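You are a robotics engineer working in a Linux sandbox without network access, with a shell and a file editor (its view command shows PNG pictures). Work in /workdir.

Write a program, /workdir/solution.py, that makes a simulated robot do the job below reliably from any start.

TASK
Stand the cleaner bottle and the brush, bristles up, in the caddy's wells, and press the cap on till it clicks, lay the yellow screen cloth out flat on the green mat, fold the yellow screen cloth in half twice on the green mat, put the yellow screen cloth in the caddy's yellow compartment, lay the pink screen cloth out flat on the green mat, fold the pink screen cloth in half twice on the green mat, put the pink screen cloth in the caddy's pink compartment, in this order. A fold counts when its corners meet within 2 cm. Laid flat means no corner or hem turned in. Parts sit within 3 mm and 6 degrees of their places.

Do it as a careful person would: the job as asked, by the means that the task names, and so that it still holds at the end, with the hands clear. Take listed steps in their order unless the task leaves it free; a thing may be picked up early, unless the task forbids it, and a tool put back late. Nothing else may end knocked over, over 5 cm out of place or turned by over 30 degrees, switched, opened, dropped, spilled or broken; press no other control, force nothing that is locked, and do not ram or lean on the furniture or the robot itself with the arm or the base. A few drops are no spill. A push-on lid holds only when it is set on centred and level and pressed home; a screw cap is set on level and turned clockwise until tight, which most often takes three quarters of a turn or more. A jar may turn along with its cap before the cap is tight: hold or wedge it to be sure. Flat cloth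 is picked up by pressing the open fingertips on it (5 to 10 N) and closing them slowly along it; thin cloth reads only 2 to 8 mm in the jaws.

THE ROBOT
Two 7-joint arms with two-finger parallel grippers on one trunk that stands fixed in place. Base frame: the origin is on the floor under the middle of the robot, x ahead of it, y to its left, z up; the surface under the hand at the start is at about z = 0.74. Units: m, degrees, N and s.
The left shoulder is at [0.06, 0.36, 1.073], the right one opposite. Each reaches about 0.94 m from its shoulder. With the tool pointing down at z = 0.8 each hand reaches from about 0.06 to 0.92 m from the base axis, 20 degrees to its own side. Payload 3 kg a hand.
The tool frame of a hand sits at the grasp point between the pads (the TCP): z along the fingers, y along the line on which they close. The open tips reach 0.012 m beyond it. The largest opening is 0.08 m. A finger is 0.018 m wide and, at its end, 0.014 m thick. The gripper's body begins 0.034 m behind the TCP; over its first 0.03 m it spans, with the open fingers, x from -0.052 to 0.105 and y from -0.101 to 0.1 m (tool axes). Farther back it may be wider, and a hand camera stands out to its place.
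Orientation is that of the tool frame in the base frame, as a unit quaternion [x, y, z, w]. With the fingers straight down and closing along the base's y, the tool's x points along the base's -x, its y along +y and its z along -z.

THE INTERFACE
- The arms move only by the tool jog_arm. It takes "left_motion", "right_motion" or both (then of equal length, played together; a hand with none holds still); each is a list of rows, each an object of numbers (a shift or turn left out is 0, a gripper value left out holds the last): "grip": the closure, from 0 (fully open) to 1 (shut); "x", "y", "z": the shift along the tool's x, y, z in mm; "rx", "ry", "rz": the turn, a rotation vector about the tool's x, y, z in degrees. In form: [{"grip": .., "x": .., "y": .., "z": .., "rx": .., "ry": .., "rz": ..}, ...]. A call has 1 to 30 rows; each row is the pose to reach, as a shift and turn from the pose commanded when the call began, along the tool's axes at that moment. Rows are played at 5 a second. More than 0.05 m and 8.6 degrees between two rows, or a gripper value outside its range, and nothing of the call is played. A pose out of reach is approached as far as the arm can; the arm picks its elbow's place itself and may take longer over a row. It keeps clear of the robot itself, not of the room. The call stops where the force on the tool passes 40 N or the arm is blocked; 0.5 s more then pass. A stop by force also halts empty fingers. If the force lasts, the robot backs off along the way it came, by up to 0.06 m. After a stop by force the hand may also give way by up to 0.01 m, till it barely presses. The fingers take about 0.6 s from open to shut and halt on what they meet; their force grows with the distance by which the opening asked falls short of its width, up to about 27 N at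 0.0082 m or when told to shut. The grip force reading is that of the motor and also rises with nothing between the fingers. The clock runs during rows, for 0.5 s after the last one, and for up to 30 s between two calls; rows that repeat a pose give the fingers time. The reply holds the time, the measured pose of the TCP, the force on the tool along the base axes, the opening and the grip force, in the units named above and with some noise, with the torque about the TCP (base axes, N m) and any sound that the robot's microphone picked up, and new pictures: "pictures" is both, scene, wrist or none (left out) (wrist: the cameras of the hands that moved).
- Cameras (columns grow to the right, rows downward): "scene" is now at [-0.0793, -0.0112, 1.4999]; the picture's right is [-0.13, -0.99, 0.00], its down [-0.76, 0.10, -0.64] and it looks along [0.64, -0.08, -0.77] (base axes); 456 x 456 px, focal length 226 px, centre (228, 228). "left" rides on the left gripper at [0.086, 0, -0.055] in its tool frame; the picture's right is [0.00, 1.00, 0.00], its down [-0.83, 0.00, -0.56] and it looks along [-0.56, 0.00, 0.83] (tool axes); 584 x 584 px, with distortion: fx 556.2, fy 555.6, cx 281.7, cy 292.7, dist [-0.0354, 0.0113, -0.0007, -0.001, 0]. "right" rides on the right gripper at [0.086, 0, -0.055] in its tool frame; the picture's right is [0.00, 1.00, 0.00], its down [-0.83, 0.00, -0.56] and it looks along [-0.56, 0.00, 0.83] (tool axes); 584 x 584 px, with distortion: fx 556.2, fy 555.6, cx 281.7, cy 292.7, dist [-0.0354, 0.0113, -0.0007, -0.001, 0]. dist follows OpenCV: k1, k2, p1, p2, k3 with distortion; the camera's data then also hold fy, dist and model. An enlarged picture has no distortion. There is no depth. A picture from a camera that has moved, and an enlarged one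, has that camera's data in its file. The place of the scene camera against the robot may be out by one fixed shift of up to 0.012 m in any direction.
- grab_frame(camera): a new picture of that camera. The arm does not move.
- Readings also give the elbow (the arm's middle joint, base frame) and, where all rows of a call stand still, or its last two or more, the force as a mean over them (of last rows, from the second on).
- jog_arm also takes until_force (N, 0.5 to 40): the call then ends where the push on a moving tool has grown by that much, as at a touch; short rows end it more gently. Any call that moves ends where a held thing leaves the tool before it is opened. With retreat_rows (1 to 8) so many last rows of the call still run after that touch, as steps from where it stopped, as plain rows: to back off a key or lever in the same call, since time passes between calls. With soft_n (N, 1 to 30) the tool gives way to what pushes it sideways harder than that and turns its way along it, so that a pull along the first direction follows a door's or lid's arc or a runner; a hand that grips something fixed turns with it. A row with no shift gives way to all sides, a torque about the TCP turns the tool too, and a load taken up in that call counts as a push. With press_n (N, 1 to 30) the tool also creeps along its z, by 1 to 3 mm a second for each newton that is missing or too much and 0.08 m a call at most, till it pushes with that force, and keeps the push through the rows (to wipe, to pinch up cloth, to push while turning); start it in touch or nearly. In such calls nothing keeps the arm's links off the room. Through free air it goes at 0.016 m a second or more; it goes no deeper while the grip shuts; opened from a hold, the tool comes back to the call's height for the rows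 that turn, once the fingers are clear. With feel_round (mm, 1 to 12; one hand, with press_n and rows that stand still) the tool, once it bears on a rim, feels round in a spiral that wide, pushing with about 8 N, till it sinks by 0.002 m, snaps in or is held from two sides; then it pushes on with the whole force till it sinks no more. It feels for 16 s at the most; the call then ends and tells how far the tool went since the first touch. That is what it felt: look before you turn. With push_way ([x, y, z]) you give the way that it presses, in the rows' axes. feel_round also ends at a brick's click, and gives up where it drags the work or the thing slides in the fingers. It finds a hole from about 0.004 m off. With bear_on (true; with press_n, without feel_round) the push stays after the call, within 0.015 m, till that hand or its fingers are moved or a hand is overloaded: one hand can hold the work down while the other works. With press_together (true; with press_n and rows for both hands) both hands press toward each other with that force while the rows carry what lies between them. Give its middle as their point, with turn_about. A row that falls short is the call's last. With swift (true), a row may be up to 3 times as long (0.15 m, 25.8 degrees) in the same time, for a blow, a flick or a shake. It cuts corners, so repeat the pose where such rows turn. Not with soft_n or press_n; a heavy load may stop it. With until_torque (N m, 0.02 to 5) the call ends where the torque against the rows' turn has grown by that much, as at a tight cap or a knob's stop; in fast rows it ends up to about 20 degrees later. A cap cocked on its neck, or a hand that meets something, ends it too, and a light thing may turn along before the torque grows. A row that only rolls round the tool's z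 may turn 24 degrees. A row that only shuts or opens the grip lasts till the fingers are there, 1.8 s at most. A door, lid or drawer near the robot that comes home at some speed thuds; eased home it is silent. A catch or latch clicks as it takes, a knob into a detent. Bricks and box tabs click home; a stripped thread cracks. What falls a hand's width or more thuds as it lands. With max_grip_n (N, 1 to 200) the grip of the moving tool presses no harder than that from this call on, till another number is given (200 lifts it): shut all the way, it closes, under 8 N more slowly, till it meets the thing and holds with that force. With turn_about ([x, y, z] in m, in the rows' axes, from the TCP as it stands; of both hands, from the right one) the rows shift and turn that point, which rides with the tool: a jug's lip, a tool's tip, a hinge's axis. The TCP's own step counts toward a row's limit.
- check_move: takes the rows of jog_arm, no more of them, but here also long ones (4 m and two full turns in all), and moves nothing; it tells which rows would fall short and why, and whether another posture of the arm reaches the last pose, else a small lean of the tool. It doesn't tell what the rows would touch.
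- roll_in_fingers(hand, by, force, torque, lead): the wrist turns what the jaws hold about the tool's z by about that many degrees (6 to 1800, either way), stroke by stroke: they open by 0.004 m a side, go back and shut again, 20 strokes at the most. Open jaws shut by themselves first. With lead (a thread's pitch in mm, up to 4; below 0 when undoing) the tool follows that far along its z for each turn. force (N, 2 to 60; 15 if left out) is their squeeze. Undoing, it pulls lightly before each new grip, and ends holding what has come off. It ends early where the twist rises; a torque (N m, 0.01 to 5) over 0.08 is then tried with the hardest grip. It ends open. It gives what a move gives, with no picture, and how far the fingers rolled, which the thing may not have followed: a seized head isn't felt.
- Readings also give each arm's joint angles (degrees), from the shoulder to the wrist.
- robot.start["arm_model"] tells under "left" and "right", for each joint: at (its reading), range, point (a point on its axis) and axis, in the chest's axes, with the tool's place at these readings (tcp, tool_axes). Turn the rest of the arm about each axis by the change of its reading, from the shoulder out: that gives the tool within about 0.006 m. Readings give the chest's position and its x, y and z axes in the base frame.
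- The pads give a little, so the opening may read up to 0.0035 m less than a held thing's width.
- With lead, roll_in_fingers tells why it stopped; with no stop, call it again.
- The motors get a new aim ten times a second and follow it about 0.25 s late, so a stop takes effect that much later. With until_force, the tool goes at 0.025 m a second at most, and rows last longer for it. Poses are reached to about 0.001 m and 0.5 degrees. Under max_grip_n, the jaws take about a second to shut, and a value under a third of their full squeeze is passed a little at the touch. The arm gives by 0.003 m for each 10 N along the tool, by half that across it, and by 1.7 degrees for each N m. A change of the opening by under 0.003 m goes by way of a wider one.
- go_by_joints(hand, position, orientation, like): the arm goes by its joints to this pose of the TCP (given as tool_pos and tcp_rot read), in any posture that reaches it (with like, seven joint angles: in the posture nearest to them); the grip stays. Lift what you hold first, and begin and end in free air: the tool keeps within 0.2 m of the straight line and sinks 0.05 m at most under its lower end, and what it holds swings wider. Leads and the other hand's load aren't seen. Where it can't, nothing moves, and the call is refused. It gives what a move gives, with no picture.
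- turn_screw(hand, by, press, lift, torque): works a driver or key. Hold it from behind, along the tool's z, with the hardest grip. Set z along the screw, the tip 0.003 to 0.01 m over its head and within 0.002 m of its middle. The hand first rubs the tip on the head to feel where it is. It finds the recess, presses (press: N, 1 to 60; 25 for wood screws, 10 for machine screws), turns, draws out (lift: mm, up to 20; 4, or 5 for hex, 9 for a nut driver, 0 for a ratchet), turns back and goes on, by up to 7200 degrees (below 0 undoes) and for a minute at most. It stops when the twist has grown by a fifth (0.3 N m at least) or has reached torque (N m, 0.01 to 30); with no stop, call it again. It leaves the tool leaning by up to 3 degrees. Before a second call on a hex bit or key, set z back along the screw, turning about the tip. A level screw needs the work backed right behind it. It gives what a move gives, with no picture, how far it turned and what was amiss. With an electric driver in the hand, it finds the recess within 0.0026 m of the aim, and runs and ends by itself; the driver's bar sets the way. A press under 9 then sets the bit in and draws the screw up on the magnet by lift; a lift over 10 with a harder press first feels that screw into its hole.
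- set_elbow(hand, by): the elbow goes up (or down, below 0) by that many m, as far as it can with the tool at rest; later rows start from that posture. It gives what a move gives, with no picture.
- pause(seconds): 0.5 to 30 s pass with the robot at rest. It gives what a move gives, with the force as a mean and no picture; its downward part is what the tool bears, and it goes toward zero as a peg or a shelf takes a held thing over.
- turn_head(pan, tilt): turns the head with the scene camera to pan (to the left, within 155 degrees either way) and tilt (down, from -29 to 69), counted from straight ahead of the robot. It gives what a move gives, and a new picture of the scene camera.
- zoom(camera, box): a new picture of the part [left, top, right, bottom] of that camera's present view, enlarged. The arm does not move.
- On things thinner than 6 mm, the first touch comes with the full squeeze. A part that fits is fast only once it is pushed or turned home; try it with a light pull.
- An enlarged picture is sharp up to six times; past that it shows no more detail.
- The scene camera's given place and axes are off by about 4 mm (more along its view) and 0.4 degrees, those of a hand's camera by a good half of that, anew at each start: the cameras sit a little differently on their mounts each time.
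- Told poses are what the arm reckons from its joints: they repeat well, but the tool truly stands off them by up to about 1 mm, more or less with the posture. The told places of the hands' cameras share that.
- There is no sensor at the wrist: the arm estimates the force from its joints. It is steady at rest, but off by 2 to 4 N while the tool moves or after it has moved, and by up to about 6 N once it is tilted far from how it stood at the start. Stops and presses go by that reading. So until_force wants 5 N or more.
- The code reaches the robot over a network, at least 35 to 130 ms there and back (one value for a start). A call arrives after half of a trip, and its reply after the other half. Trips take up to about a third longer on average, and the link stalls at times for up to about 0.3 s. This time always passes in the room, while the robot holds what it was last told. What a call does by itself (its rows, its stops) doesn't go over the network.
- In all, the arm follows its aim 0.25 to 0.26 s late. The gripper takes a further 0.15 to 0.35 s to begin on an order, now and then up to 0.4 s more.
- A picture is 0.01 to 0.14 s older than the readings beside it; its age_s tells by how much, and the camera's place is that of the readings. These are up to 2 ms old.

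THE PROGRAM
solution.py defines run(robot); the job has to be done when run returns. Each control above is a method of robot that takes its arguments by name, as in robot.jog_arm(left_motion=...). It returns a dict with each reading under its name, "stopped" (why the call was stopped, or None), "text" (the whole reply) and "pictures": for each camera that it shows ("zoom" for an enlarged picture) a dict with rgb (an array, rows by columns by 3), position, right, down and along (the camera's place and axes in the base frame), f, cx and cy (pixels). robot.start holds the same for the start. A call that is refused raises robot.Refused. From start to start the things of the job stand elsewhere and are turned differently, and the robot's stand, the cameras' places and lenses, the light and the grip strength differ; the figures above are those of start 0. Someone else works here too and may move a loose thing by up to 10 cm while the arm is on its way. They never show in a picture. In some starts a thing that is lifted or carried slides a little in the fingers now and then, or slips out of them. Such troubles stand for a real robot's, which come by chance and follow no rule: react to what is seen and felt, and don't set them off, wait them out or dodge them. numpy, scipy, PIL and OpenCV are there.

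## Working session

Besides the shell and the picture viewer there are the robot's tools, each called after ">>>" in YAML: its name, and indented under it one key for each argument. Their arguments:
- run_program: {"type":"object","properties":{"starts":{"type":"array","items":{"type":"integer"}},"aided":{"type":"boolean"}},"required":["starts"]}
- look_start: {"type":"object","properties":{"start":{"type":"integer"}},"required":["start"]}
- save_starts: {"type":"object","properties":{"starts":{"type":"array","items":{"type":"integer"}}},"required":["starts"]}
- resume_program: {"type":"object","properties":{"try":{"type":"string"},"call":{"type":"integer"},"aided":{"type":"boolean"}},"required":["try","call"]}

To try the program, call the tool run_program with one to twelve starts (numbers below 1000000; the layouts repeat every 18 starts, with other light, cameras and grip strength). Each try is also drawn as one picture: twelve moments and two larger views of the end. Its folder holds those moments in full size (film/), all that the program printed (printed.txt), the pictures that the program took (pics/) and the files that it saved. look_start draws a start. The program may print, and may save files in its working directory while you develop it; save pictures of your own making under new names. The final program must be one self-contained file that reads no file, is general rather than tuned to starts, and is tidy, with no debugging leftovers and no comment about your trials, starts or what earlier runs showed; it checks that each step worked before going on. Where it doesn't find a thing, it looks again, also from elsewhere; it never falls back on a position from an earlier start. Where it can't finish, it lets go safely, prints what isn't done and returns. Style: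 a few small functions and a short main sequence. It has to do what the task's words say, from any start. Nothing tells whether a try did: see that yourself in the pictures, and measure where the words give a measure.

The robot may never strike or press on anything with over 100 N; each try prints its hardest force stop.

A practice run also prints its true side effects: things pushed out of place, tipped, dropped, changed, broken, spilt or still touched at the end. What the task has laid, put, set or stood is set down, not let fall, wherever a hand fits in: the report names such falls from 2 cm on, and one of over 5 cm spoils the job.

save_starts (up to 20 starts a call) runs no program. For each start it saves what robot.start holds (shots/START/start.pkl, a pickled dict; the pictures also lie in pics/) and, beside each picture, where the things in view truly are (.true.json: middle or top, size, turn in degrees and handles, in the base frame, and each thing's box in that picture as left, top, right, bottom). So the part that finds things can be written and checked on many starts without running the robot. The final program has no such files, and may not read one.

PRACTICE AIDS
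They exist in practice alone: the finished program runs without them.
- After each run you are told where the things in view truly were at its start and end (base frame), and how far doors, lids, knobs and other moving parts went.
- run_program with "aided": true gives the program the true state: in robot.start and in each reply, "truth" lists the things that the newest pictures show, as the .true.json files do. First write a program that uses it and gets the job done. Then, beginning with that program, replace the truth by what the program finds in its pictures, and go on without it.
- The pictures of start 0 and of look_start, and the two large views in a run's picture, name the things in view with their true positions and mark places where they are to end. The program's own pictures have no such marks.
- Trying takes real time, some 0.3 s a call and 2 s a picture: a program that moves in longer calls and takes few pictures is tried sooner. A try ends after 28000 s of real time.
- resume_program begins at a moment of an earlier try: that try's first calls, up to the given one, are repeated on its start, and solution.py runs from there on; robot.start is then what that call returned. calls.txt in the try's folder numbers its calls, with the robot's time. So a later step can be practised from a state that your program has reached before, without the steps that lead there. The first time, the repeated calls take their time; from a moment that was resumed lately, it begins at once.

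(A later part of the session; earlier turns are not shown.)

```bash
cd /workdir; cat dev/cam.py; cat dev/cloth.py
```

```text
# ---------------------------------------------------------------- pictures

def axes(pic):
    return np.array([pic['right'], pic['down'], pic['along']])


def lens(pic):
    matrix = np.array([[pic['f'], 0, pic['cx'] - 0.5], [0, pic.get('fy') or pic['f'], pic['cy'] - 0.5], [0, 0, 1]])
    return matrix, np.array(pic['dist'] if pic.get('dist') is not None else [0] * 5, float)


def project(pic, points):
    """Pixels of points of the base frame; those far outside the view are put just outside it."""
    local = (np.reshape(points, (-1, 3)) - pic['position']) @ axes(pic).T
    local = np.clip(local / np.maximum(local[:, 2:], 1e-3), -1.5, 1.5)
    return cv2.projectPoints(local, np.zeros(3), np.zeros(3), *lens(pic))[0][:, 0]


def on_plane(pic, pixels, z):
    flat = cv2.undistortPoints(np.reshape(pixels, (-1, 1, 2)).astype(float), *lens(pic))[:, 0]
    rays = np.c_[flat, np.ones(len(flat))] @ axes(pic)
    return (pic['position'] + rays * (z - pic['position'][2]) / rays[:, 2:])[:, :2]


class Plan:
    """A picture redrawn as seen from straight above, true to scale at height z; rows run along x, columns along y."""

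    def __init__(self, pic, centre, half, z=TABLE, step=0.001):
        self.origin, self.step = np.asarray(centre[:2]) - half, step
        size = int(2 * half / step)
        coarse = np.arange(0, size + 8, 8) * step
        grid = np.stack(np.meshgrid(coarse + self.origin[0], coarse + self.origin[1], z, indexing='ij'), axis=-1)
        pixels = project(pic, grid).reshape(len(coarse), len(coarse), 2).astype(np.float32)
        pixels = cv2.warpAffine(pixels, np.eye(2, 3) * 8, (size, size))
        self.rgb = cv2.remap(pic['rgb'], pixels, None, cv2.INTER_LINEAR)

    def points(self, pixels):
        return np.reshape(pixels, (-1, 2))[:, ::-1] * self.step + self.origin

    def pixels(self, points):
        return np.round((np.reshape(points, (-1, 2)) - self.origin) / self.step)[:, ::-1].astype(np.int32)

    def outlines(self, mask):
        """The outlines of a mask, the largest first."""
        found = cv2.findContours(mask, cv2.RETR_EXTERNAL, cv2.CHAIN_APPROX_NONE)[0]
        return [self.points(c) for c in sorted(found, key=cv2.contourArea, reverse=True)]


def colour(rgb, name):
    r, g, b = cv2.split(cv2.GaussianBlur(rgb.astype(np.float32), (0, 0), 0.9) + 1)
    rg, rb, bg = (r - g) / (r + g), (r - b) / (r + b), (b - g) / (b + g)
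    mask = {'yellow': (rg > -0.06) & (rg < 0.2) & (rb > 0.16) & (bg < -0.11) & (r > 25),
            'pink': (rg > 0.09) & (bg > -0.04) & (r > 25),
            'wood': (rg > 0.08) & (rg < 0.22) & (bg < -0.08) & (bg > -0.3) & (r > 25) & (r < 165),
            'green': (rg < -0.1) & (bg < -0.02),
            'blue': (rb < -0.15) & (bg > 0.07)}[name]
    return mask.astype(np.uint8)


def disc(size):
    return cv2.getStructuringElement(cv2.MORPH_ELLIPSE, (size, size))


def mat_marks(plan):
    """The mat's ruling with the shading taken out, and where the bare mat is."""
    grey = np.log(plan.rgb.astype(np.float32) @ [0.5, 0.3, 0.2] + 8)
    marks = cv2.GaussianBlur(grey, (0, 0), 1.3) - cv2.GaussianBlur(grey, (0, 0), 5)
    bare = cv2.erode(colour(cv2.medianBlur(plan.rgb, 7), 'green'), np.ones((41, 41), np.uint8))
    return np.clip(100 + marks * 1000, 0, 255).astype(np.uint8), bare


def mount_effect(pic, points):
    """How points seen on the table shift with a shift and a turn of the camera along its own axes."""
    rays = np.c_[points, np.full(len(points), TABLE)] - pic['position']
    moves = np.concatenate([np.tile(axes(pic), (len(rays), 1, 1)), np.cross(axes(pic), rays[:, None])], axis=1)
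    return (moves - rays[:, None] * moves[..., 2:] / rays[:, None, 2:])[..., :2].transpose(0, 2, 1)


def mount_errors(views, centre):
    """The errors of the hand cameras' mounts that make all views (hand, picture) of the mat agree."""
    plans = [Plan(pic, centre, 0.25) for _, pic in views]
    marks = [mat_marks(plan) for plan in plans]
    effects, misses = [np.zeros((0, 12))], [np.zeros(0)]
    for i, j in combinations(range(len(views)), 2):
        first = cv2.goodFeaturesToTrack(marks[i][0], 40, 0.1, 30, mask=marks[i][1] & marks[j][1], blockSize=9)
        if first is None:
            continue
        second = cv2.calcOpticalFlowPyrLK(marks[i][0], marks[j][0], first, None, winSize=(25, 25), maxLevel=1)[0]
        a, b = plans[i].points(first), plans[j].points(second)
        effect = np.zeros((len(a), 2, 2, 6))
        effect[:, :, int(views[i][0] == 'right')] += mount_effect(views[i][1], a)
        effect[:, :, int(views[j][0] == 'right')] -= mount_effect(views[j][1], b)
        effects.append(effect.reshape(-1, 12))
        misses.append((b - a).ravel())
    spread = np.tile(np.repeat([0.002, 0.004], 3), 2)
    effect, miss = np.vstack(effects) * spread, np.concatenate(misses)
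    errors = np.zeros(12)
    for scale in (0.004, 0.002, 0.001, 0.0007):
        weight = 1 / (1 + ((effect @ errors - miss) / scale) ** 2) / 0.002 ** 2
        errors = np.linalg.solve(effect.T * weight @ effect + np.eye(12), effect.T * weight @ miss)
    return dict(zip(SIDE, (errors * spread).reshape(2, 6)))


def corrected(pic, error):
    turned = Rot.from_rotvec(error[3:] @ axes(pic)).apply(axes(pic))
    return {**pic, 'position': pic['position'] + error[:3] @ axes(pic), **dict(zip(('right', 'down', 'along'), turned))}


# ---------------------------------------------------------------- reading a cloth's outline

SIZE = 0.295        # side of a cloth
SPAN = 0.056        # opening with which one layer is pinched up
P = dict(lead=5, span=0.044, depth=0.025, roll=4, force=10, offset=0.02, opensteps=5, over=0.01, h=0.018, back=0.0, tilt=15, grip=20, pics=None, kitpics=None, rounds=12, slack=0.0008, froll=0, fz=0.007, ftol=0.016, attempts=2, span2=0.08, ajar2=0.016, ease=(0.003, 0.02), bias=(0.0025, 0), cap=1000,
         course=((0.125, 0.94, -35), (0.115, 0.897, -35), (0.06, 0.885, -30), (0, 0.84, -20), (-0.045, 0.8, -8), (-0.056, 0.768, 0)))
STEP = 0.002        # spacing of an outline's points

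Tip = namedtuple('Tip', 'index at edges runs corner')
Spot = namedtuple('Spot', 'at across shift')
Hold = namedtuple('Hold', 'worth spots body corner_hand length')


def area(ring):
    return cross(ring, np.roll(ring, -1, axis=0)).sum() / 2


def evened(outline):
    """The outline smoothed, counter-clockwise and in even steps."""
    ring = gaussian_filter1d(outline if area(outline) > 0 else outline[::-1], 1.5, axis=0, mode='wrap')
    ring = np.vstack([ring, ring[:1]])
    length = np.r_[0, np.cumsum(np.linalg.norm(np.diff(ring, axis=0), axis=1))]
    return np.array([np.interp(np.arange(0, length[-1], STEP), length, column) for column in ring.T]).T


def largest(plan, mask):
    """The outline of a mask's largest patch, if that is large enough for a cloth."""
    return next((evened(outline) for outline in plan.outlines(mask)[:1] if abs(area(outline)) > 0.003), None)


def depth_in(ring, point):
    """How far a point lies inside an outline; below zero outside."""
    return cv2.pointPolygonTest(ring.astype(np.float32), (float(point[0]), float(point[1])), True)


def stretch_of(ring, first, last):
    way = 1 if last >= first else -1
    return ring[np.arange(first, last + way, way) % len(ring)]


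def bow(part):
    """How far the points of a piece of outline lie to the left of its chord."""
    return cross(unit(part[-1] - part[0]), part - part[0])


def straight_run(ring, index, way):
    """How far the outline goes on from a tip without a marked bend."""
    for count in range(16, 220, 2):
        part = stretch_of(ring, index + 8 * way, index + count * way)
        turn = unit(part[-1] - part[-7]) @ unit(part[-1] - part[0])
        if abs(bow(part)).max() > 0.003 + 0.05 * count * STEP or (turn < 0.7 and abs(bow(part)).max() > 0.007):
            break
    return (count - 6) * STEP


def tips(ring):
    """The outline's convex points; corner tells from 0 to 1 how much one looks like a corner of the cloth."""
    def bend(count):
        before, after = ring - np.roll(ring, count, axis=0), np.roll(ring, -count, axis=0) - ring
        return np.degrees(np.arctan2(cross(before, after), (before * after).sum(axis=1)))
    turn = (bend(6) + bend(11) + bend(16)) / 3
    found = []
    for i in np.flatnonzero((turn > 28) & (turn == maximum_filter1d(turn, 25, mode='wrap'))):
        sides = [stretch_of(ring, i + 9 * way, i + 30 * way) for way in (-1, 1)]
        edges = [unit(side[-1] - side[0]) for side in sides]
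        angle = np.degrees(np.arccos(np.clip(edges[0] @ edges[1], -1, 1)))
        meet = sides[0][0] + edges[0] * cross(sides[1][0] - sides[0][0], edges[1]) / (cross(*edges) + 1e-9)
        crooked = sum(abs(bow(side)).max() for side in sides)
        corner = np.exp(-((angle - 90) / 24) ** 2 - (dist(meet, ring[i]) / 0.028) ** 2) / (1 + (crooked / 0.005) ** 2)
        found.append(Tip(i, meet if corner > 0.3 else ring[i], edges, [straight_run(ring, i, way) for way in (-1, 1)], corner))
    return found


def hem_spot(at, inward):
    """A pinch across a hem. The inner finger stands still and the outer one draws the hem towards it."""
    return Spot(at + inward * (SPAN / 2 + P['over']), heading(inward), inward * SPAN / 2)


def widened(spot, span):
    return Spot(spot.at + spot.shift * (span / SPAN - 1), spot.across, spot.shift * span / SPAN)


def corner_spot(tip, side):
    edge = tip.edges[side]
    return hem_spot(tip.at + 0.014 * edge, perp(edge) * (1 if side else -1))


def edge_spot(ring, index):
    part = stretch_of(ring, index - 8, index + 8)
    return hem_spot(part[8], perp(unit(part[-1] - part[0])))


def tip_spots(tip):
    """Ways to take hold at a tip. Flat cloth only rises between fingers that close along its threads."""
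    if tip.corner > 0.3:
        return [corner_spot(tip, side) for side in (0, 1)]
    inward = unit(tip.edges[0] + tip.edges[1])
    return [Spot(tip.at + 0.028 * inward, heading(inward) + 90, np.zeros(2))]


def by_hand(*spots):
    return dict(zip(SIDE, sorted(spots, key=lambda spot: -spot.at[1])))


def on_cloth(ring, spot):
    return depth_in(ring, spot.at + spot.shift * 1.2) > 0


def corner_holds(ring, found):
    """Two-hand holds at both corners of a hem."""
    for a, b in permutations([tip for tip in found if tip.corner > 0.12], 2):
        hem = stretch_of(ring, a.index, a.index + (b.index - a.index) % len(ring))
        length, waves = len(hem) * STEP, bow(hem)
        if 0.24 < length < SIZE + 0.035 and dist(a.at, b.at) > 0.2 and -0.022 < waves.min() and waves.max() < 0.045:
            first, second = corner_spot(a, 1), corner_spot(b, 0)
            worth = 3 * np.sqrt(a.corner * b.corner) * np.exp(-((length - SIZE) / 0.05) ** 2) / (1 + np.ptp(waves) / 0.04)
            yield Hold(worth, by_hand(first, second), unit(first.shift + second.shift), None, SIZE - 0.028)


def hem_holds(ring, found):
    """Two-hand holds on a hem: at one of its corners, and as far along it as it lies open."""
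    for tip, side in product(found, (0, 1)):
        first, way = corner_spot(tip, side), 2 * side - 1
        if tip.runs[side] < SIZE + 0.02 and on_cloth(ring, first):
            for reach in np.arange(min(tip.runs[side] - 0.025, 0.25), 0.115, -0.02):
                second = edge_spot(ring, tip.index + way * int(reach / STEP))
                spots = by_hand(first, second)
                hand = 'left' if spots['left'] is first else 'right'
                if on_cloth(ring, second):
                    yield Hold((0.1 + 0.9 * tip.corner) * (reach / 0.24) ** 1.5, spots, unit(first.shift), hand, reach)


def cross_holds(ring, found):
    """Two-hand holds at far ends. Opposite corners would only double the cloth into a triangle."""
    for a, b in permutations(found, 2):
        length = dist(a.at, b.at)
        seconds = tip_spots(b) if length < 0.36 else [edge_spot(ring, b.index + count) for count in (-40, 40)]
        for first, second in product(tip_spots(a), seconds):
            if dist(first.at, second.at) > 0.2:
                yield Hold(min(length, 0.36) * (0.3 + 0.5 * a.corner) * (0.8 + 0.2 * b.corner), by_hand(first, second), None, None, 0.34)


def quad(ring):
    """Corners, counter-clockwise, of the four straight sides that fit an outline."""
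    box = cv2.boxPoints(cv2.minAreaRect(ring.astype(np.float32))).astype(float)
    box = box if area(box) > 0 else box[::-1]
    lines = []
    for a, b in zip(box, np.roll(box, -1, axis=0)):
        along = unit(b - a)
        part, depth = (ring - a) @ along / dist(a, b), cross(along, ring - a)
        near = ring[(part > 0.1) & (part < 0.9) & (depth < 0.4 * abs(cross(along, box - a)).max())]
        near = near if len(near) > 5 else np.array([a, b])
        lines.append(cv2.fitLine(near.astype(np.float32) * 1000, cv2.DIST_L1, 0, 0.01, 0.001).ravel())
    return np.array([(p[2:] + p[:2] * cross(q[2:] - p[2:], q[:2]) / cross(p[:2], q[:2])) / 1000
                     for p, q in zip(np.roll(lines, 1, axis=0), lines)])


def side_lengths(corners):
    return np.linalg.norm(np.roll(corners, -1, axis=0) - corners, axis=1)


def misfit(ring, corners):
    """How far an outline strays from a four-sided figure, a missing corner included."""
    stray = max(abs(depth_in(corners, point)) for point in ring[::2])
    return max(stray, *(np.linalg.norm(ring - corner, axis=1).min() for corner in corners))


def has_shape(ring, short, long, slack):
    """Whether an outline is a rectangle of that size."""
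    corners = quad(ring)
    sides = side_lengths(corners).reshape(2, 2)
    sides = sides[:, np.argsort(sides.sum(axis=0))]
    return misfit(ring, corners) < slack and abs(sides - (short, long)).max() < slack
```

```bash
cd /workdir; cat dev/skills.py
```

```text
# ---------------------------------------------------------------- the work place

SHOULDER = {hand: np.array([0.06, 0.36 * side]) for hand, side in SIDE.items()}


def view_pose(centre, height, yaw, pitch=-30):
    """The hand pose whose camera looks at a point of the table from that height."""
    turn = attitude(yaw, pitch)
    along = turn.apply([-0.56, 0, 0.83])
    camera = np.array([*centre[:2], TABLE]) + along * height / along[2]
    return (*(camera - turn.apply([0.086, 0, -0.055])), yaw, pitch, 0)


def strain(hand, place):
    """By how much a place, on the table if it has no height, lies beyond the reach of a hand that points down."""
    away, z = dist(place, SHOULDER[hand]), place[2] if len(place) > 2 else TOUCH
    return max(np.hypot(away - 0.088, z - 0.866) - 0.711, 0.24 - away, 0.27 - place[0])


def in_reach(hand, place):
    return strain(hand, place) < 0


def pair(middle, angle, gap, z, pitch=0):
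    """Poses of two hands side by side, cameras outward, the pair facing angle."""
    return {hand: (*(middle + side * towards(angle + 90) * gap / 2), z, angle - 90 * side, pitch, 0)
            for hand, side in SIDE.items()}


def leaning(poses, ahead, roll):
    """The same poses with the fingers pointing that many degrees ahead."""
    return {hand: (*pose[:5], roll * np.sign(towards(pose[3] + 90) @ ahead)) for hand, pose in poses.items()}


def in_turn(*pairs):
    return {hand: [poses[hand] for poses in pairs] for hand in SIDE}


def pair_angle(left, right):
    return wrap(heading(np.subtract(left[:2], right[:2])) - 90)


def lean(gap):
    """Hands that work close together lean apart."""
    return float(np.clip((0.16 - gap) * 250, 0, 15))


class Bench(Arms):
    """The arms together with what has been found out about the work place."""

    def __init__(self, robot):
        super().__init__(robot)
        self.errors = {}        # of the hand cameras' mounts
        self.mat = None         # near edge, far edge, left edge
        self.caddy = None       # x, y, and the heading from the yellow to the pink compartment
        self.places = {}        # where each part and cloth was last seen or put
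        self.other = None       # outline of the cloth that waits its turn

    def picture(self, hand):
        return corrected(self.state['pictures'][hand], self.errors.get(hand, np.zeros(6)))

    def calibrate(self, centre):
        views = []
        for turn, height, pitch in ((50, 0.3, 0), (0, 0.47, -8), (-50, 0.3, 0)):
            self.move({hand: [view_pose(centre, height, turn - 90 * side, pitch)] for hand, side in SIDE.items()},
                      smooth=2, opening=0.08, pictures='wrist')
            views += [(hand, self.state['pictures'][hand]) for hand in SIDE]
        self.errors = mount_errors(views, centre)

    def find_bearings(self):
        """Finds the mat and the caddy with the head's camera, then more closely with those of the hands."""
        pic = self.state['pictures']['scene']
        for pan in (0, -25, 25, None):
            self.mat = mat_bounds(pic, (0.65, 0), 0.75)
            self.caddy, match = caddy_pose(pic, (0.65, -0.15), 0.5)
            if self.mat is not None and match > 0.25:
                break
            if pan is None:
                raise Failed('the mat and the caddy are not to be seen')
            self.move({hand: [(0.45, 0.6 * side, 1.1)] for hand, side in SIDE.items()})
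            pic = self.robot.turn_head(pan=pan, tilt=48)['pictures']['scene']
        near, right, left = self.room()
        for name in COMPARTMENTS:
            ring = self.outline_in(pic, name, (near + 0.2, left))
            self.places[name] = np.array([near + 0.2, left]) if ring is None else ring.mean(axis=0)
        self.calibrate(np.array([near + 0.15, right + 0.14]))
        end = ((self.mat[0] + self.mat[1]) / 2, self.mat[2] - 0.2)
        self.move({'left': [view_pose(end, 0.6, -90)], 'right': [self.rest_pose('right')]}, pictures='wrist')
        closer = mat_bounds(self.picture('left'), end, 0.33)
        if closer is not None:
            self.mat = np.where(abs(closer - self.mat) < 0.04, closer, self.mat)

    def look_at_caddy(self, *first_view):
        """Finds the caddy anew with the right hand's camera from (height, yaw, pitch), and gives the picture."""
        for view in (first_view, (0.58, 90, -10), (0.58, 45, -10)):
            self.move({'right': [view_pose(self.caddy, *view)]}, opening=0.08, pictures='wrist')
            pic = self.picture('right')
            caddy, match = caddy_pose(pic, self.caddy, 0.3)
            if match > 0.4:
                self.caddy = caddy
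                return balanced(pic, caddy)
        raise Failed('the caddy is not to be seen')

    def well(self, part):
        return in_caddy(self.caddy, part.well)

    def caddy_corners(self, margin=0.0):
        return in_caddy(self.caddy, rectangle((0, 0), 0.195 + margin, 0.128 + margin))

    def room(self):
        """The free part of the mat: its near, right and left bounds."""
        return max(self.mat[0] + 0.02, 0.38), self.caddy_corners()[:, 1].max() + 0.04, self.mat[2] - 0.16

    def placed(self, figure):
        """The shift that brings a figure into the free part of the mat, as near to both arms as may be."""
        near, right, left = self.room()
        low, high = np.min(figure, axis=0), np.max(figure, axis=0)
        return np.array([near - low[0], max(right - low[1], min(-(low[1] + high[1]) / 2, left - high[1]))])

    def rest_pose(self, hand):
        y = self.room()[1] - 0.2 if hand == 'right' else self.room()[1] + 0.35
        return (0.45, y, 1.03, -90 * SIDE[hand], 0, 0)

    def outline_in(self, pic, name, centre):
        """The largest outline of a colour on the mat to the left of the caddy."""
        self.plan = plan = Plan(pic, centre, 0.36, TABLE + 0.002)
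        bounds = [(self.mat[0] - 0.03, self.caddy[1]), (self.mat[1] + 0.1, self.mat[2] + 0.03)]
        within = cv2.rectangle(np.zeros(plan.rgb.shape[:2], np.uint8), *plan.pixels(bounds).tolist(), 1, -1)
        cv2.fillPoly(within, [plan.pixels(self.caddy_corners(-0.005))], 0)
        return largest(plan, cv2.morphologyEx(colour(plan.rgb, name), cv2.MORPH_CLOSE, np.ones((3, 3), np.uint8)) & within)

    def cloth_outline(self, name, centre, height):
        """The cloth's outline as the left hand's camera sees it from above, and whether it is seen whole."""
        self.move({'left': [view_pose(centre - np.array([0, 0.1 * height]), height, -90)], 'right': [self.rest_pose('right')]},
                  opening=0.08, pictures='wrist')
        pic = self.picture('left')
        ring = self.outline_in(pic, name, centre)
        if ring is None:
            return None, False
        u, v = project(pic, np.c_[ring, np.full(len(ring), TABLE)]).T
        across = abs(u - pic['cx'])
        return ring, not np.any((across > 274) | (v < 6) | (v > 576) | ((v > 420) & (across > 188)))

    def find_cloth(self, name, height=0.52):
        """The cloth's outline, looked for where it should be and then all over the mat. None if it is not there."""
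        near, right, left = self.room()
        others = [np.array([x, y]) for y in (left, right + 0.1) for x in (near + 0.28, near + 0.1)]
        centre = self.places[name]
        for _ in range(7):
            ring, whole = self.cloth_outline(name, np.array([np.clip(centre[0], 0.42, 0.74), centre[1]]), height)
            if whole or ring is None and not others:
                break
            centre, height = others.pop(0) if ring is None else (ring.min(axis=0) + ring.max(axis=0)) / 2, 0.58
        if ring is not None:
            self.places[name] = ring.mean(axis=0)
            seen(self, name, ring)
        return ring

    def cloth_in_caddy(self, name):
        plan = Plan(self.look_at_caddy(0.47, 90, -26), self.caddy, 0.28, FLOOR + 0.004)
        within = cv2.fillPoly(np.zeros(plan.rgb.shape[:2], np.uint8), [plan.pixels(self.caddy_corners(0.03))], 1)
        ring = largest(plan, cv2.morphologyEx(colour(plan.rgb, name) & within, cv2.MORPH_OPEN, disc(19)))
        seen(self, name, ring, plan)
        return ring

    def on_mat(self, points, margin):
        return all(self.mat[0] - margin < x < self.mat[1] + margin and y < self.mat[2] + margin for x, y in points)

    def can_pinch(self, hand, spot):
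        fingers = [spot.at + towards(spot.across) * offset for offset in (-0.04, 0, 0.04)]
        blocks = [self.caddy_corners(0.008)] + ([] if self.other is None else [self.other])
        return (in_reach(hand, spot.at) and in_reach(hand, spot.at + spot.shift) and self.on_mat(fingers, 0.014)
                and all(depth_in(block, finger) < -0.012 for block in blocks for finger in fingers))

    def can_hold(self, spots):
        left, right = spots['left'].at, spots['right'].at
        angle, gap = pair_angle(left, right), dist(left, right)
        yaws = [wrap(spots[hand].across + 90, angle - 90 * side, 180) for hand, side in SIDE.items()]
        twist = max(abs(yaw - angle + 90 * side) for yaw, side in zip(yaws, SIDE.values()))
        return (abs(angle) < (62 if gap > 0.2 else 50) and gap > 0.095 + 0.002 * twist
                and all(abs(yaw + 80 * side) < 90 for yaw, side in zip(yaws, SIDE.values()))
                and all(self.can_pinch(hand, spot) for hand, spot in spots.items()))


# ---------------------------------------------------------------- handling cloth

def slide(bench, shifts, first, last, step, force, late=None):
    """Presses the fingertips on the cloth and takes them from one opening to another, each hand shifting along."""
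    ends = {hand: bench.pose(hand)[:2] + shift for hand, shift in shifts.items()}
    firsts = dict.fromkeys(shifts, first)
    for _ in range(3):
        counts = {hand: int(abs(last - opening) / step + 0.5) for hand, opening in firsts.items()}
        waits = {hand: 5 + P['lead'] * (hand == late) for hand in shifts}
        rows = np.arange(max(counts[hand] + waits[hand] for hand in shifts) + 2)
        paths, openings = {}, {}
        for hand, end in ends.items():
            pose, parts = bench.pose(hand), np.clip((rows - waits[hand]) / max(counts[hand], 1), 0, 1)
            paths[hand] = np.array([[*(pose[:2] + part * (end - pose[:2])), *pose[2:]] for part in parts])
            if dist(end, pose) < 0.001 * counts[hand]:
                paths[hand][-2::-2, 3] += 0.6      # a row without any motion would wait for the fingers
            openings[hand] = [None] * waits[hand] + list(np.linspace(firsts[hand], last, counts[hand] + 1)[1:])
        if not bench.play(paths, openings, press_n=force, max_grip_n=200, pictures=P.get('slidepics'))['stopped']:
            break
        firsts, late = {hand: bench.width(hand) for hand in shifts}, None
        if all(abs(opening - last) < 0.005 for opening in firsts.values()):
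            break


def squeeze(bench, hands, rise, ease=0.003):
    """Eases the fingertips off the mat, shuts them and lifts. Cloth that is squeezed and pressed at once rears up."""
    eased = {hand: np.r_[bench.pose(hand)[:2], bench.measured(hand)[2] + ease, bench.pose(hand)[3:]] for hand in hands}
    for _ in range(3 if ease > 0.004 else 0):
        if not bench.move({hand: [pose] for hand, pose in eased.items()}, speed=0.04, pictures=P.get('slidepics'))['stopped']:
            break
    paths = {hand: [pose + (0, 0, rise * part, 0, 0, 0) for part in (0, 0, 0, 0.3, 1)] for hand, pose in eased.items()}
    for openings in ([None, 0], [0], [0]):
        if not bench.play(paths, dict.fromkeys(hands, openings), max_grip_n=P['grip'], pictures=P.get('slidepics'))['stopped']:
            break


def holding(bench, hands):
    return [hand for hand in hands if bench.width(hand) > 0.0009]


def pinch(bench, spots, span=SPAN, force=7, rise=0.025, step=0.008, ajar=0.013, late=None, ease=0.003):
    """Presses the open fingertips on the cloth, closes them slowly and lifts a little. True if every hand has cloth."""
    angle, pitch = 0, 0
    if len(spots) == 2:
        angle, pitch = pair_angle(spots['left'].at, spots['right'].at), lean(dist(spots['left'].at, spots['right'].at))
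    goals = {hand: [bench.rest_pose(hand)] for hand in SIDE}
    for hand, spot in spots.items():
        yaw = wrap(spot.across + 90, angle - (90 if len(spots) == 2 else 80) * SIDE[hand], 180)
        goals[hand] = [(*spot.at, TOUCH + 0.07, yaw, pitch, 0)]
    bench.move(goals, opening=span, max_grip_n=200)
    if any(dist(bench.pose(hand), spot.at) > 0.006 for hand, spot in spots.items()):
        return False
    bench.move({hand: [(*spot.at, TOUCH + 0.008)] for hand, spot in spots.items()}, speed=0.16)
    slide(bench, {hand: spot.shift * (1 - ajar / span) for hand, spot in spots.items()}, span, ajar, step, force, late)
    squeeze(bench, spots, rise, ease)
    return len(holding(bench, spots)) == len(spots)


def smooth_out(bench, shifts, span, force):
    """Opens the fingers while they press on the cloth, which spreads what they had pinched up, and lifts them."""
    slide(bench, shifts, 0, span, span / 5, force)
    bench.move({hand: [(KEEP, KEEP, TOUCH + 0.08)] for hand in shifts})


def put_back(bench, spots, span=SPAN):
    if all(dist(bench.pose(hand), spot.at + spot.shift) < 0.02 and bench.pose(hand)[2] < TOUCH + 0.05
           for hand, spot in spots.items()):
        bench.move({hand: [(KEEP, KEEP, TOUCH + 0.005)] for hand in spots}, speed=0.08)
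        smooth_out(bench, {hand: -spot.shift for hand, spot in spots.items()}, span, 7)


def let_down(bench):
    """Sets down the cloth that still hangs from a hand, and gives its new middle."""
    near, right, left = bench.room()
    for hand in holding(bench, [hand for hand in SIDE if bench.width(hand) < 0.03]):
        other = 'left' if hand == 'right' else 'right'
        x, y = near + 0.12, right + (0.34 if hand == 'left' else 0.06)
        bench.move({hand: [(KEEP, KEEP, 1.1), (x, y - 0.25 * SIDE[hand], 1.1), (x, y, TOUCH + 0.012)],
                    other: [(KEEP, KEEP, 1.1), bench.rest_pose(other), ()]}, smooth=3)
        bench.move({hand: [()]}, opening=0.06)
        bench.move({hand: [(KEEP, KEEP, TOUCH + 0.08)]})
    return np.array([near + 0.12, right + 0.2])


def drag_out(bench, ring, first, last, skip=0):
    """Lifts the cloth by one tip and draws it along the mat from first to last. Gives its new middle."""
    middle = ring.mean(axis=0)
    ranked = sorted(tips(ring), key=lambda tip: -tip.corner - 4 * dist(tip.at, middle))
    spots = [spot for tip in ranked for spot in tip_spots(tip)] + [edge_spot(ring, i) for i in range(0, len(ring), 20)]
    choices = [(hand, spot) for hand in SIDE for spot in spots if bench.can_pinch(hand, spot)]
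    if not choices:
        raise Failed('no part of the cloth can be reached')
    hand, spot = choices[skip % len(choices)]
    show(bench, {hand: spot}, 'drag')
    if not pinch(bench, {hand: spot}):
        note(bench, 'MISS', bench.width(hand))
        put_back(bench, {hand: spot})
        return None
    if hand == 'right':
        return let_down(bench)
    over = middle if in_reach(hand, middle) else spot.at
    bench.move({hand: [(*over, 1.0), (*over, 1.16), (*first, 1.16, -90)]}, smooth=4)
    bench.move({hand: [(*(first + 0.36 * (last - first)), 1.04), (*(first + 0.87 * (last - first)), 0.81),
                       (*last, TOUCH + 0.01)]}, speed=0.19, smooth=3)
    bench.move({hand: [()]}, opening=0.06)
    bench.move({hand: [(KEEP, KEEP, TOUCH + 0.08)]})
    return (first + last) / 2


def lay_course(bench, hold, gap, top):
    """Where a held cloth is laid: the pair's angle, the way of the drag, its length and end, and the cloth's middle."""
    held = pair_angle(hold.spots['left'].at, hold.spots['right'].at)
    way = -1 if hold.body is None or hold.body @ towards(held) > 0 else 1
    side = SIDE.get(hold.corner_hand, 1)
    courses = []
    for angle in (35 * side, 0) if hold.corner_hand and hold.length < 0.17 else (0,):
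        ahead, across = way * towards(angle), side * towards(angle + 90)
        if hold.body is None:
            figure = [across * (gap / 2 + 0.03), -across * (gap / 2 + 0.03), ahead * 0.08, -ahead * 0.22]
        else:
            corner = across * (gap / 2 + 0.014) + ahead * 0.085
            figure = [corner - a * across - b * ahead for a in (0, min(gap + 0.07, SIZE)) for b in (0, SIZE)]
        end = bench.placed(figure)
        runs = [run for run in np.arange(0.1, top - TABLE, 0.01)
                if all(in_reach(hand, pose) for hand, pose in pair(end - ahead * run, angle, gap, top).items())]
        runs *= all(in_reach(hand, pose) for hand, pose in pair(end + ahead * 0.04, angle, gap, TOUCH).items())
        courses.append((angle, ahead, max(runs, default=0.1), end, end + (np.min(figure, axis=0) + np.max(figure, axis=0)) / 2))
    return max(courses, key=lambda course: min(course[2], 0.27))


def spread(bench, hold, span):
    """Lifts the cloth in two hands, pulls it taut and lays it down with its body trailing. Gives its new middle."""
    spots = {hand: widened(spot, span) for hand, spot in hold.spots.items()}
    if not pinch(bench, spots, span):
        note(bench, 'MISS', bench.width('left'), bench.width('right'))
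        put_back(bench, spots, span)
        return None
    left, right = bench.pose('left')[:2], bench.pose('right')[:2]
    gap = dist(left, right)
    pitch, top = lean(gap), 1.04 if hold.length > 0.22 and hold.body is not None else 1.1
    angle, ahead, run, end, middle = lay_course(bench, hold, max(gap, hold.length), top)
    start, over = end - ahead * run, (left + right) / 2 + (0 if hold.body is None else 0.08 * hold.body)
    bench.move(in_turn(pair(over, pair_angle(left, right), gap, 0.97, pitch), pair(start, angle, gap, top, pitch)), smooth=4)
    if len(holding(bench, SIDE)) == 2:
        bench.move(in_turn(pair(start, angle, max(gap, hold.length) + 0.05, top, pitch)), speed=0.025, until_force=5)
    note(bench, 'gap', round(gap, 3), round(dist(bench.pose('left'), bench.pose('right')), 3), 'run', round(run, 2), bench.width('left'), bench.width('right'))
    gap = dist(bench.pose('left'), bench.pose('right')) - 0.006
    low = TOUCH + P['h']
    course = [(run, top), (0.66 * run, TABLE + 0.72 * (top - TABLE)), (0.08, 0.81), (0.03, low), (0, low)]
    if len(holding(bench, SIDE)) == 2:
        bench.move(in_turn(*[leaning(pair(end - ahead * back, angle, gap, z, pitch), ahead, P['tilt'] * (z < 0.85)) for back, z in course]), speed=0.16, smooth=4, pictures=P['pics'])
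    if len(holding(bench, SIDE)) < 2:
        note(bench, 'LOST', bench.width('left'), bench.width('right'))
        return let_down(bench)
    bench.move(in_turn(leaning(pair(end, angle, gap, TOUCH + 0.005, pitch), ahead, P['tilt']),
                       pair(end + ahead * 0.003, angle, gap, TOUCH + 0.002, pitch)), speed=0.04, pictures=P['pics'])
    note(bench, 'down', bench.pose('left')[:2].round(3).tolist(), bench.pose('right')[:2].round(3).tolist(), ahead.round(2).tolist())
    smooth_out(bench, {hand: ahead * 0.05 for hand in SIDE}, 0.08, 5)
    return middle


def nip(bench, at, yaw, span, shift, roll=0):
    """A pinch of the right hand, which leans away from the caddy's wells. True if it has cloth."""
    above = (*at, TOUCH + 0.14, yaw, -12, roll)
    bench.move({'left': [bench.rest_pose('left')], 'right': [above, (*at, TOUCH + 0.014)]}, opening=span, max_grip_n=200)
    slide(bench, {'right': shift}, span, 0.012, 0.004, 5)
    squeeze(bench, ['right'], 0.004, 0.002)
    return bool(holding(bench, ['right']))


def fetch_back(bench, name):
    """Takes a cloth out of the caddy and lays it on the mat."""
    for attempt in range(4):
        ring = bench.cloth_in_caddy(name)
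        if ring is None:
            return
        show(bench, {}, 'fetch')
        places = [in_caddy(bench.caddy, np.add(middle, offset)) for middle in COMPARTMENTS.values()
                  for offset in product((-0.035, 0, 0.035), (0, 0.03, 0.06))]
        at = sorted(places, key=lambda place: -depth_in(ring, place))[attempt]
        if nip(bench, at, bench.caddy[2] + 90, 0.06, np.zeros(2)):
            bench.places[name] = let_down(bench)
            return
        bench.move({'right': [(KEEP, KEEP, TOUCH + 0.14)]})


def on_the_mat(bench, name):
    """The cloth's outline on the mat; it is fetched if it lies in the caddy."""
    ring = bench.find_cloth(name)
    if ring is None:
        fetch_back(bench, name)
        ring = bench.find_cloth(name)
    if ring is None:
        raise Failed(f'the {name} cloth is not to be found')
    return ring


def best_hold(bench, ring, crosswise, skip):
    found = tips(ring)
    holds = [*corner_holds(ring, found), *hem_holds(ring, found), *(cross_holds(ring, found) if crosswise else ())]
    holds = sorted((hold for hold in holds if hold.worth > 0.11 and bench.can_hold(hold.spots)), key=lambda hold: -hold.worth)
    return holds[min(skip, len(holds) - 1)] if holds else None


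def lay_flat(bench, name):
    """Opens the cloth out step by step until it lies flat where it can be folded. Gives its corners."""
    misses, stalls, widest, crosswise = 0, 0, 0, True
    for turn in range(P['rounds']):
        ring = on_the_mat(bench, name)
        corners = quad(ring)
        if has_shape(ring, SIZE, SIZE, 0.011 + P['slack'] * turn) and bench.on_mat(corners, 0.004) and first_creases(bench, corners):
            return corners
        stalls, widest = (0, area(ring)) if area(ring) > widest + 0.002 else (stalls + (not misses), widest)
        hold = best_hold(bench, ring, crosswise, misses // 2) if misses < 4 and stalls < 4 else None
        if hold:
            show(bench, hold.spots, f'{"x" if hold.body is None else "h" if hold.corner_hand else "c"}{hold.worth:.1f}')
            middle = spread(bench, hold, SPAN + 0.014 * (misses % 2))
        else:
            near, right, _ = bench.room()
            middle = drag_out(bench, ring, np.array([near + 0.1, right + 0.02]), np.array([near + 0.1, right + 0.44]), misses)
            widest = 0
        misses = misses + 1 if middle is None else 0
        if middle is not None:
            bench.places[name], crosswise = middle, not hold or hold.body is not None
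    raise Failed(f'the {name} cloth does not come to lie flat')


def move_aside(bench, name):
    """Gathers the cloth that has to wait at the mat's far left if it is in the other's way."""
    near, right, left = bench.room()
    x, y = min(bench.mat[1] - 0.1, 0.8), bench.mat[2] - 0.085
    for attempt in range(3):
        ring = on_the_mat(bench, name)
        if attempt == 2 or not np.any((ring[:, 0] < near + 0.33) & (ring[:, 1] < min(right + 0.38, left - 0.04))):
            break
        if drag_out(bench, ring, np.array([x - 0.08, y]), np.array([x + 0.02, y]), attempt) is not None:
            bench.places[name] = np.array([x - 0.04, y])
    show(bench, {}, 'aside')
    return ring
```

```bash
cd /workdir; cat dev/fold.py; cat dev/main.py; cat dev/mk2.sh; cat dev/v0.py
```

```text
# ---------------------------------------------------------------- folding and putting away

DESCENT = ((0.2, 0.92), (0.16, 0.87), (0.03, 0.775))       # of a doubled cloth: distance to go, TCP height


def middle_line(corners, side):
    """Pinches at the middles of a side and of the one opposite."""
    a, b = ((corners[k] + corners[(k + 1) % 4]) / 2 for k in (side, side + 2))
    return by_hand(*[Spot(end + way * 0.016, heading(way) + 90, np.zeros(2))
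                     for end, way in ((a, unit(b - a)), (b, unit(a - b)))])


def first_creases(bench, corners):
    """The middle lines of a flat cloth that the hands can take, the handier one first."""
    lines = [middle_line(corners, side) for side in (0, 1)]
    return sorted(filter(bench.can_hold, lines), key=lambda spots: abs(pair_angle(spots['left'].at, spots['right'].at)))


def fold_course(bench, gap, angles):
    """The pair's angle, the way of the drag and its end that leave a folded cloth within easy reach."""
    courses = []
    for angle, way in angles:
        ahead = way * towards(angle)
        depths = (0.03, -0.19 if ahead[1] > 0.1 else -0.13)
        end = bench.placed([ahead * 0.08] + [perp(ahead) * side * (gap / 2 + 0.016) + ahead * depth
                                             for side in (1, -1) for depth in depths])
        pairs = [pair(end - ahead * back, angle, gap, TOUCH) for back in (0, DESCENT[0][0])]
        if angle:
            pairs.append(pair(end - ahead * 0.045, -angle, SIZE / 2 - 0.032, TOUCH))
        courses.append((max(strain(hand, pose) for poses in pairs for hand, pose in poses.items()), angle, ahead, end))
    return min(courses, key=lambda course: course[0])[1:]


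def fold(bench, name, spots, angles, layers, late=None):
    """Lifts the cloth by a middle line, so that it hangs double, and lays it down. Gives the side of the new crease."""
    span, ajar, least = ((0.06, 0.013, 0.0009), (P['span2'], P['ajar2'], 0.0031))[layers - 1]
    left, right = spots['left'].at, spots['right'].at
    gap = dist(left, right)
    angle, ahead, end = fold_course(bench, gap, angles)
    behind = towards(pair_angle(left, right)) * -np.sign(ahead @ towards(angle))
    spots = {hand: spot._replace(at=spot.at + behind * P['bias'][layers - 1]) for hand, spot in spots.items()}
    show(bench, spots, f'fold{layers}')
    pinch(bench, spots, span, P['force'], 0.008, 0.005, ajar, late, P['ease'][layers - 1])
    if not all(least < bench.width(hand) < 0.009 for hand in SIDE):
        note(bench, 'MISS', bench.width('left'), bench.width('right'))
        put_back(bench, spots, span)
        return None
    note(bench, 'held', bench.width('left'), bench.width('right'), angle, ahead.round(1).tolist())
    roll = P['froll'] * (layers - 1)
    lifted = pair((left + right) / 2, pair_angle(left, right), gap, DESCENT[0][1], lean(gap))
    course = [leaning(pair(end - ahead * back, angle, gap, z, lean(gap)), ahead, -roll * (z < 0.85)) for back, z in (*DESCENT, (0, TOUCH + P['fz']))]
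    bench.move(in_turn(lifted, course[0]), speed=0.12, smooth=4, pictures=P['pics'])
    note(bench, 'hang', bench.width('left'), bench.width('right'))
    if len(holding(bench, SIDE)) < 2:
        bench.places[name] = let_down(bench)
        return None
    bench.move(in_turn(*course[1:]), speed=0.1, smooth=4, pictures=P['pics'])
    note(bench, 'laid', bench.width('left'), bench.width('right'))
    bench.move({hand: [()] for hand in SIDE}, opening=0.07 if not roll else 0.04, pictures=P['pics'])
    bench.move({hand: [(KEEP, KEEP, TOUCH + 0.08)] for hand in SIDE})
    bench.places[name] = end - ahead * 0.045
    return ahead


def fold_in_half(bench, name, corners):
    """Folds a flat cloth and lays it aslant, so that both hands get at its new middle line. Gives its corners and crease."""
    crease = fold(bench, name, first_creases(bench, corners)[0], list(product((-45, 45), (1, -1))), 1)
    ring = bench.find_cloth(name, 0.45)
    if crease is not None and ring is not None and has_shape(ring, SIZE / 2, SIZE, P['ftol']):
        return quad(ring), crease
    return None


def fold_again(bench, name, corners, first_crease):
    """Folds a doubled cloth. The hand at the first crease pinches first, for there the layers rise together."""
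    for _ in range(2):
        spots = middle_line(corners, int(np.argmax(side_lengths(corners)[:2])))
        if not bench.can_hold(spots):
            break
        crease = fold(bench, name, spots, [(0, -1)], 2, min(SIDE, key=lambda hand: spots[hand].at @ first_crease))
        ring = bench.find_cloth(name, 0.45)
        if ring is None or not has_shape(ring, SIZE / 2, SIZE if crease is None else SIZE / 2, P['ftol']):
            break
        corners = quad(ring)
        if crease is not None:
            return corners, crease
    return None


def take_packet(bench, corners, crease, depth):
    """Takes the folded cloth by the middle of its last crease and lifts it till it hangs. True if it is held."""
    k = max(range(4), key=lambda k: (corners[k] + corners[(k + 1) % 4]) @ crease)
    middle, ahead = (corners[k] + corners[(k + 1) % 4]) / 2, -perp(unit(corners[(k + 1) % 4] - corners[k]))
    yaw = wrap(heading(ahead) + 90, 80, 180)
    show(bench, {}, 'stow')
    nip(bench, middle + ahead * (0.022 - depth), yaw, 0.044, -ahead * 0.016, P['roll'] * np.sign(towards(yaw - 90) @ ahead))
    note(bench, 'held', bench.width('right'))
    if bench.width('right') < 0.0039:
        smooth_out(bench, {'right': ahead * 0.016}, 0.044, 5)
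        return False
    bench.move({'right': [(*(middle - ahead * 0.07), 0.85, KEEP, KEEP, 0), (*(middle - ahead * 0.12), 0.93)]}, speed=0.1, smooth=3, pictures=P['pics'])
    return bool(holding(bench, ['right']))


def lay_in(bench, name):
    """Lays the hanging cloth into its compartment, from the far wall to the near one."""
    centre, along = in_caddy(bench.caddy, np.add(COMPARTMENTS[name], (0, 0.005))), towards(bench.caddy[2])
    course = [(*(centre + along * x), z, bench.caddy[2] + 90, -12, roll) for x, z, roll in P['course']]
    bench.move({'right': course[:1]}, speed=0.12, smooth=4, pictures=P['pics'])
    note(bench, 'over', bench.width('right'), round(dist(bench.pose('right'), course[0]), 3))
    bench.move({'right': course[1:]}, speed=0.08, smooth=3, pictures=P['pics'])
    bench.move({'right': [()]}, opening=0.03, pictures=P['pics'])
    bench.move({'right': [(KEEP, KEEP, 0.92)]})


def stow(bench, name, corners, crease):
    """Puts the folded cloth into its compartment. True if it is seen there, still folded."""
    bench.look_at_caddy(0.47, 90, -26)
    for depth in (0.025, 0.021, 0.028):
        if take_packet(bench, corners, crease, depth):
            break
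        ring = bench.find_cloth(name, 0.45)
        if ring is None or not has_shape(ring, SIZE / 2, SIZE / 2, P['ftol']):
            return False
        corners = quad(ring)
    else:
        return False
    lay_in(bench, name)
    ring = bench.cloth_in_caddy(name)
    show(bench, {}, 'stowed')
    walls = in_caddy(bench.caddy, rectangle(COMPARTMENTS[name], 0.104, 0.102))
    if ring is not None and 0.19 < area(ring) / SIZE ** 2 < 0.36 and all(depth_in(walls, point) > 0 for point in ring):
        return True
    fetch_back(bench, name)
    return False


def put_away(bench, name):
    """Lays a cloth flat, folds it twice and stows it. After a step that went wrong it begins anew."""
    for _ in range(P['attempts']):
        half = fold_in_half(bench, name, lay_flat(bench, name))
        packet = half and fold_again(bench, name, *half)
        if packet and stow(bench, name, *packet):
            return
    raise Failed(f'the {name} cloth does not stay neatly folded')


# ---------------------------------------------------------------- the job

def put_away_cloths(bench, name, waiting=None):
    bench.other = waiting and move_aside(bench, waiting)
    put_away(bench, name)


def run(robot):
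    robot = Logged(robot)
    vary(robot)
    bench = Bench(robot)
    steps = [('finding the mat and the caddy', Bench.find_bearings),
             ('standing the bottle in its well', stand_in_well, BOTTLE),
             ('standing the brush in its well', stand_in_well, BRUSH),
             ('pressing the cap on', press_cap_on),
             ('folding the yellow cloth and putting it away', put_away_cloths, 'yellow', 'pink'),
             ('folding the pink cloth and putting it away', put_away_cloths, 'pink')]
    try:
        while steps:
            _, step, *arguments = steps[0]
            step(bench, *arguments)
            note(bench, 'DONE', steps[0][0][:24], round(bench.state['time']))
            dump(bench)
            steps.pop(0)
    except (Failed, robot.Refused) as trouble:
        print(f'Stopped: {trouble}. Not done:', '; '.join(step[0] for step in steps))
    show(bench, {}, 'end')
    bench.move({hand: [(KEEP, KEEP, max(bench.pose(hand)[2], 1.0))] for hand in SIDE}, opening=0.08)
#!/bin/bash
cd /workdir/dev; cat core.py cam.py things.py cloth.py skills.py fold.py kit.py logger.py hooks.py "$@" > ../solution.py; python3 -m py_compile ../solution.py; date

def vary(robot):
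    pass
```

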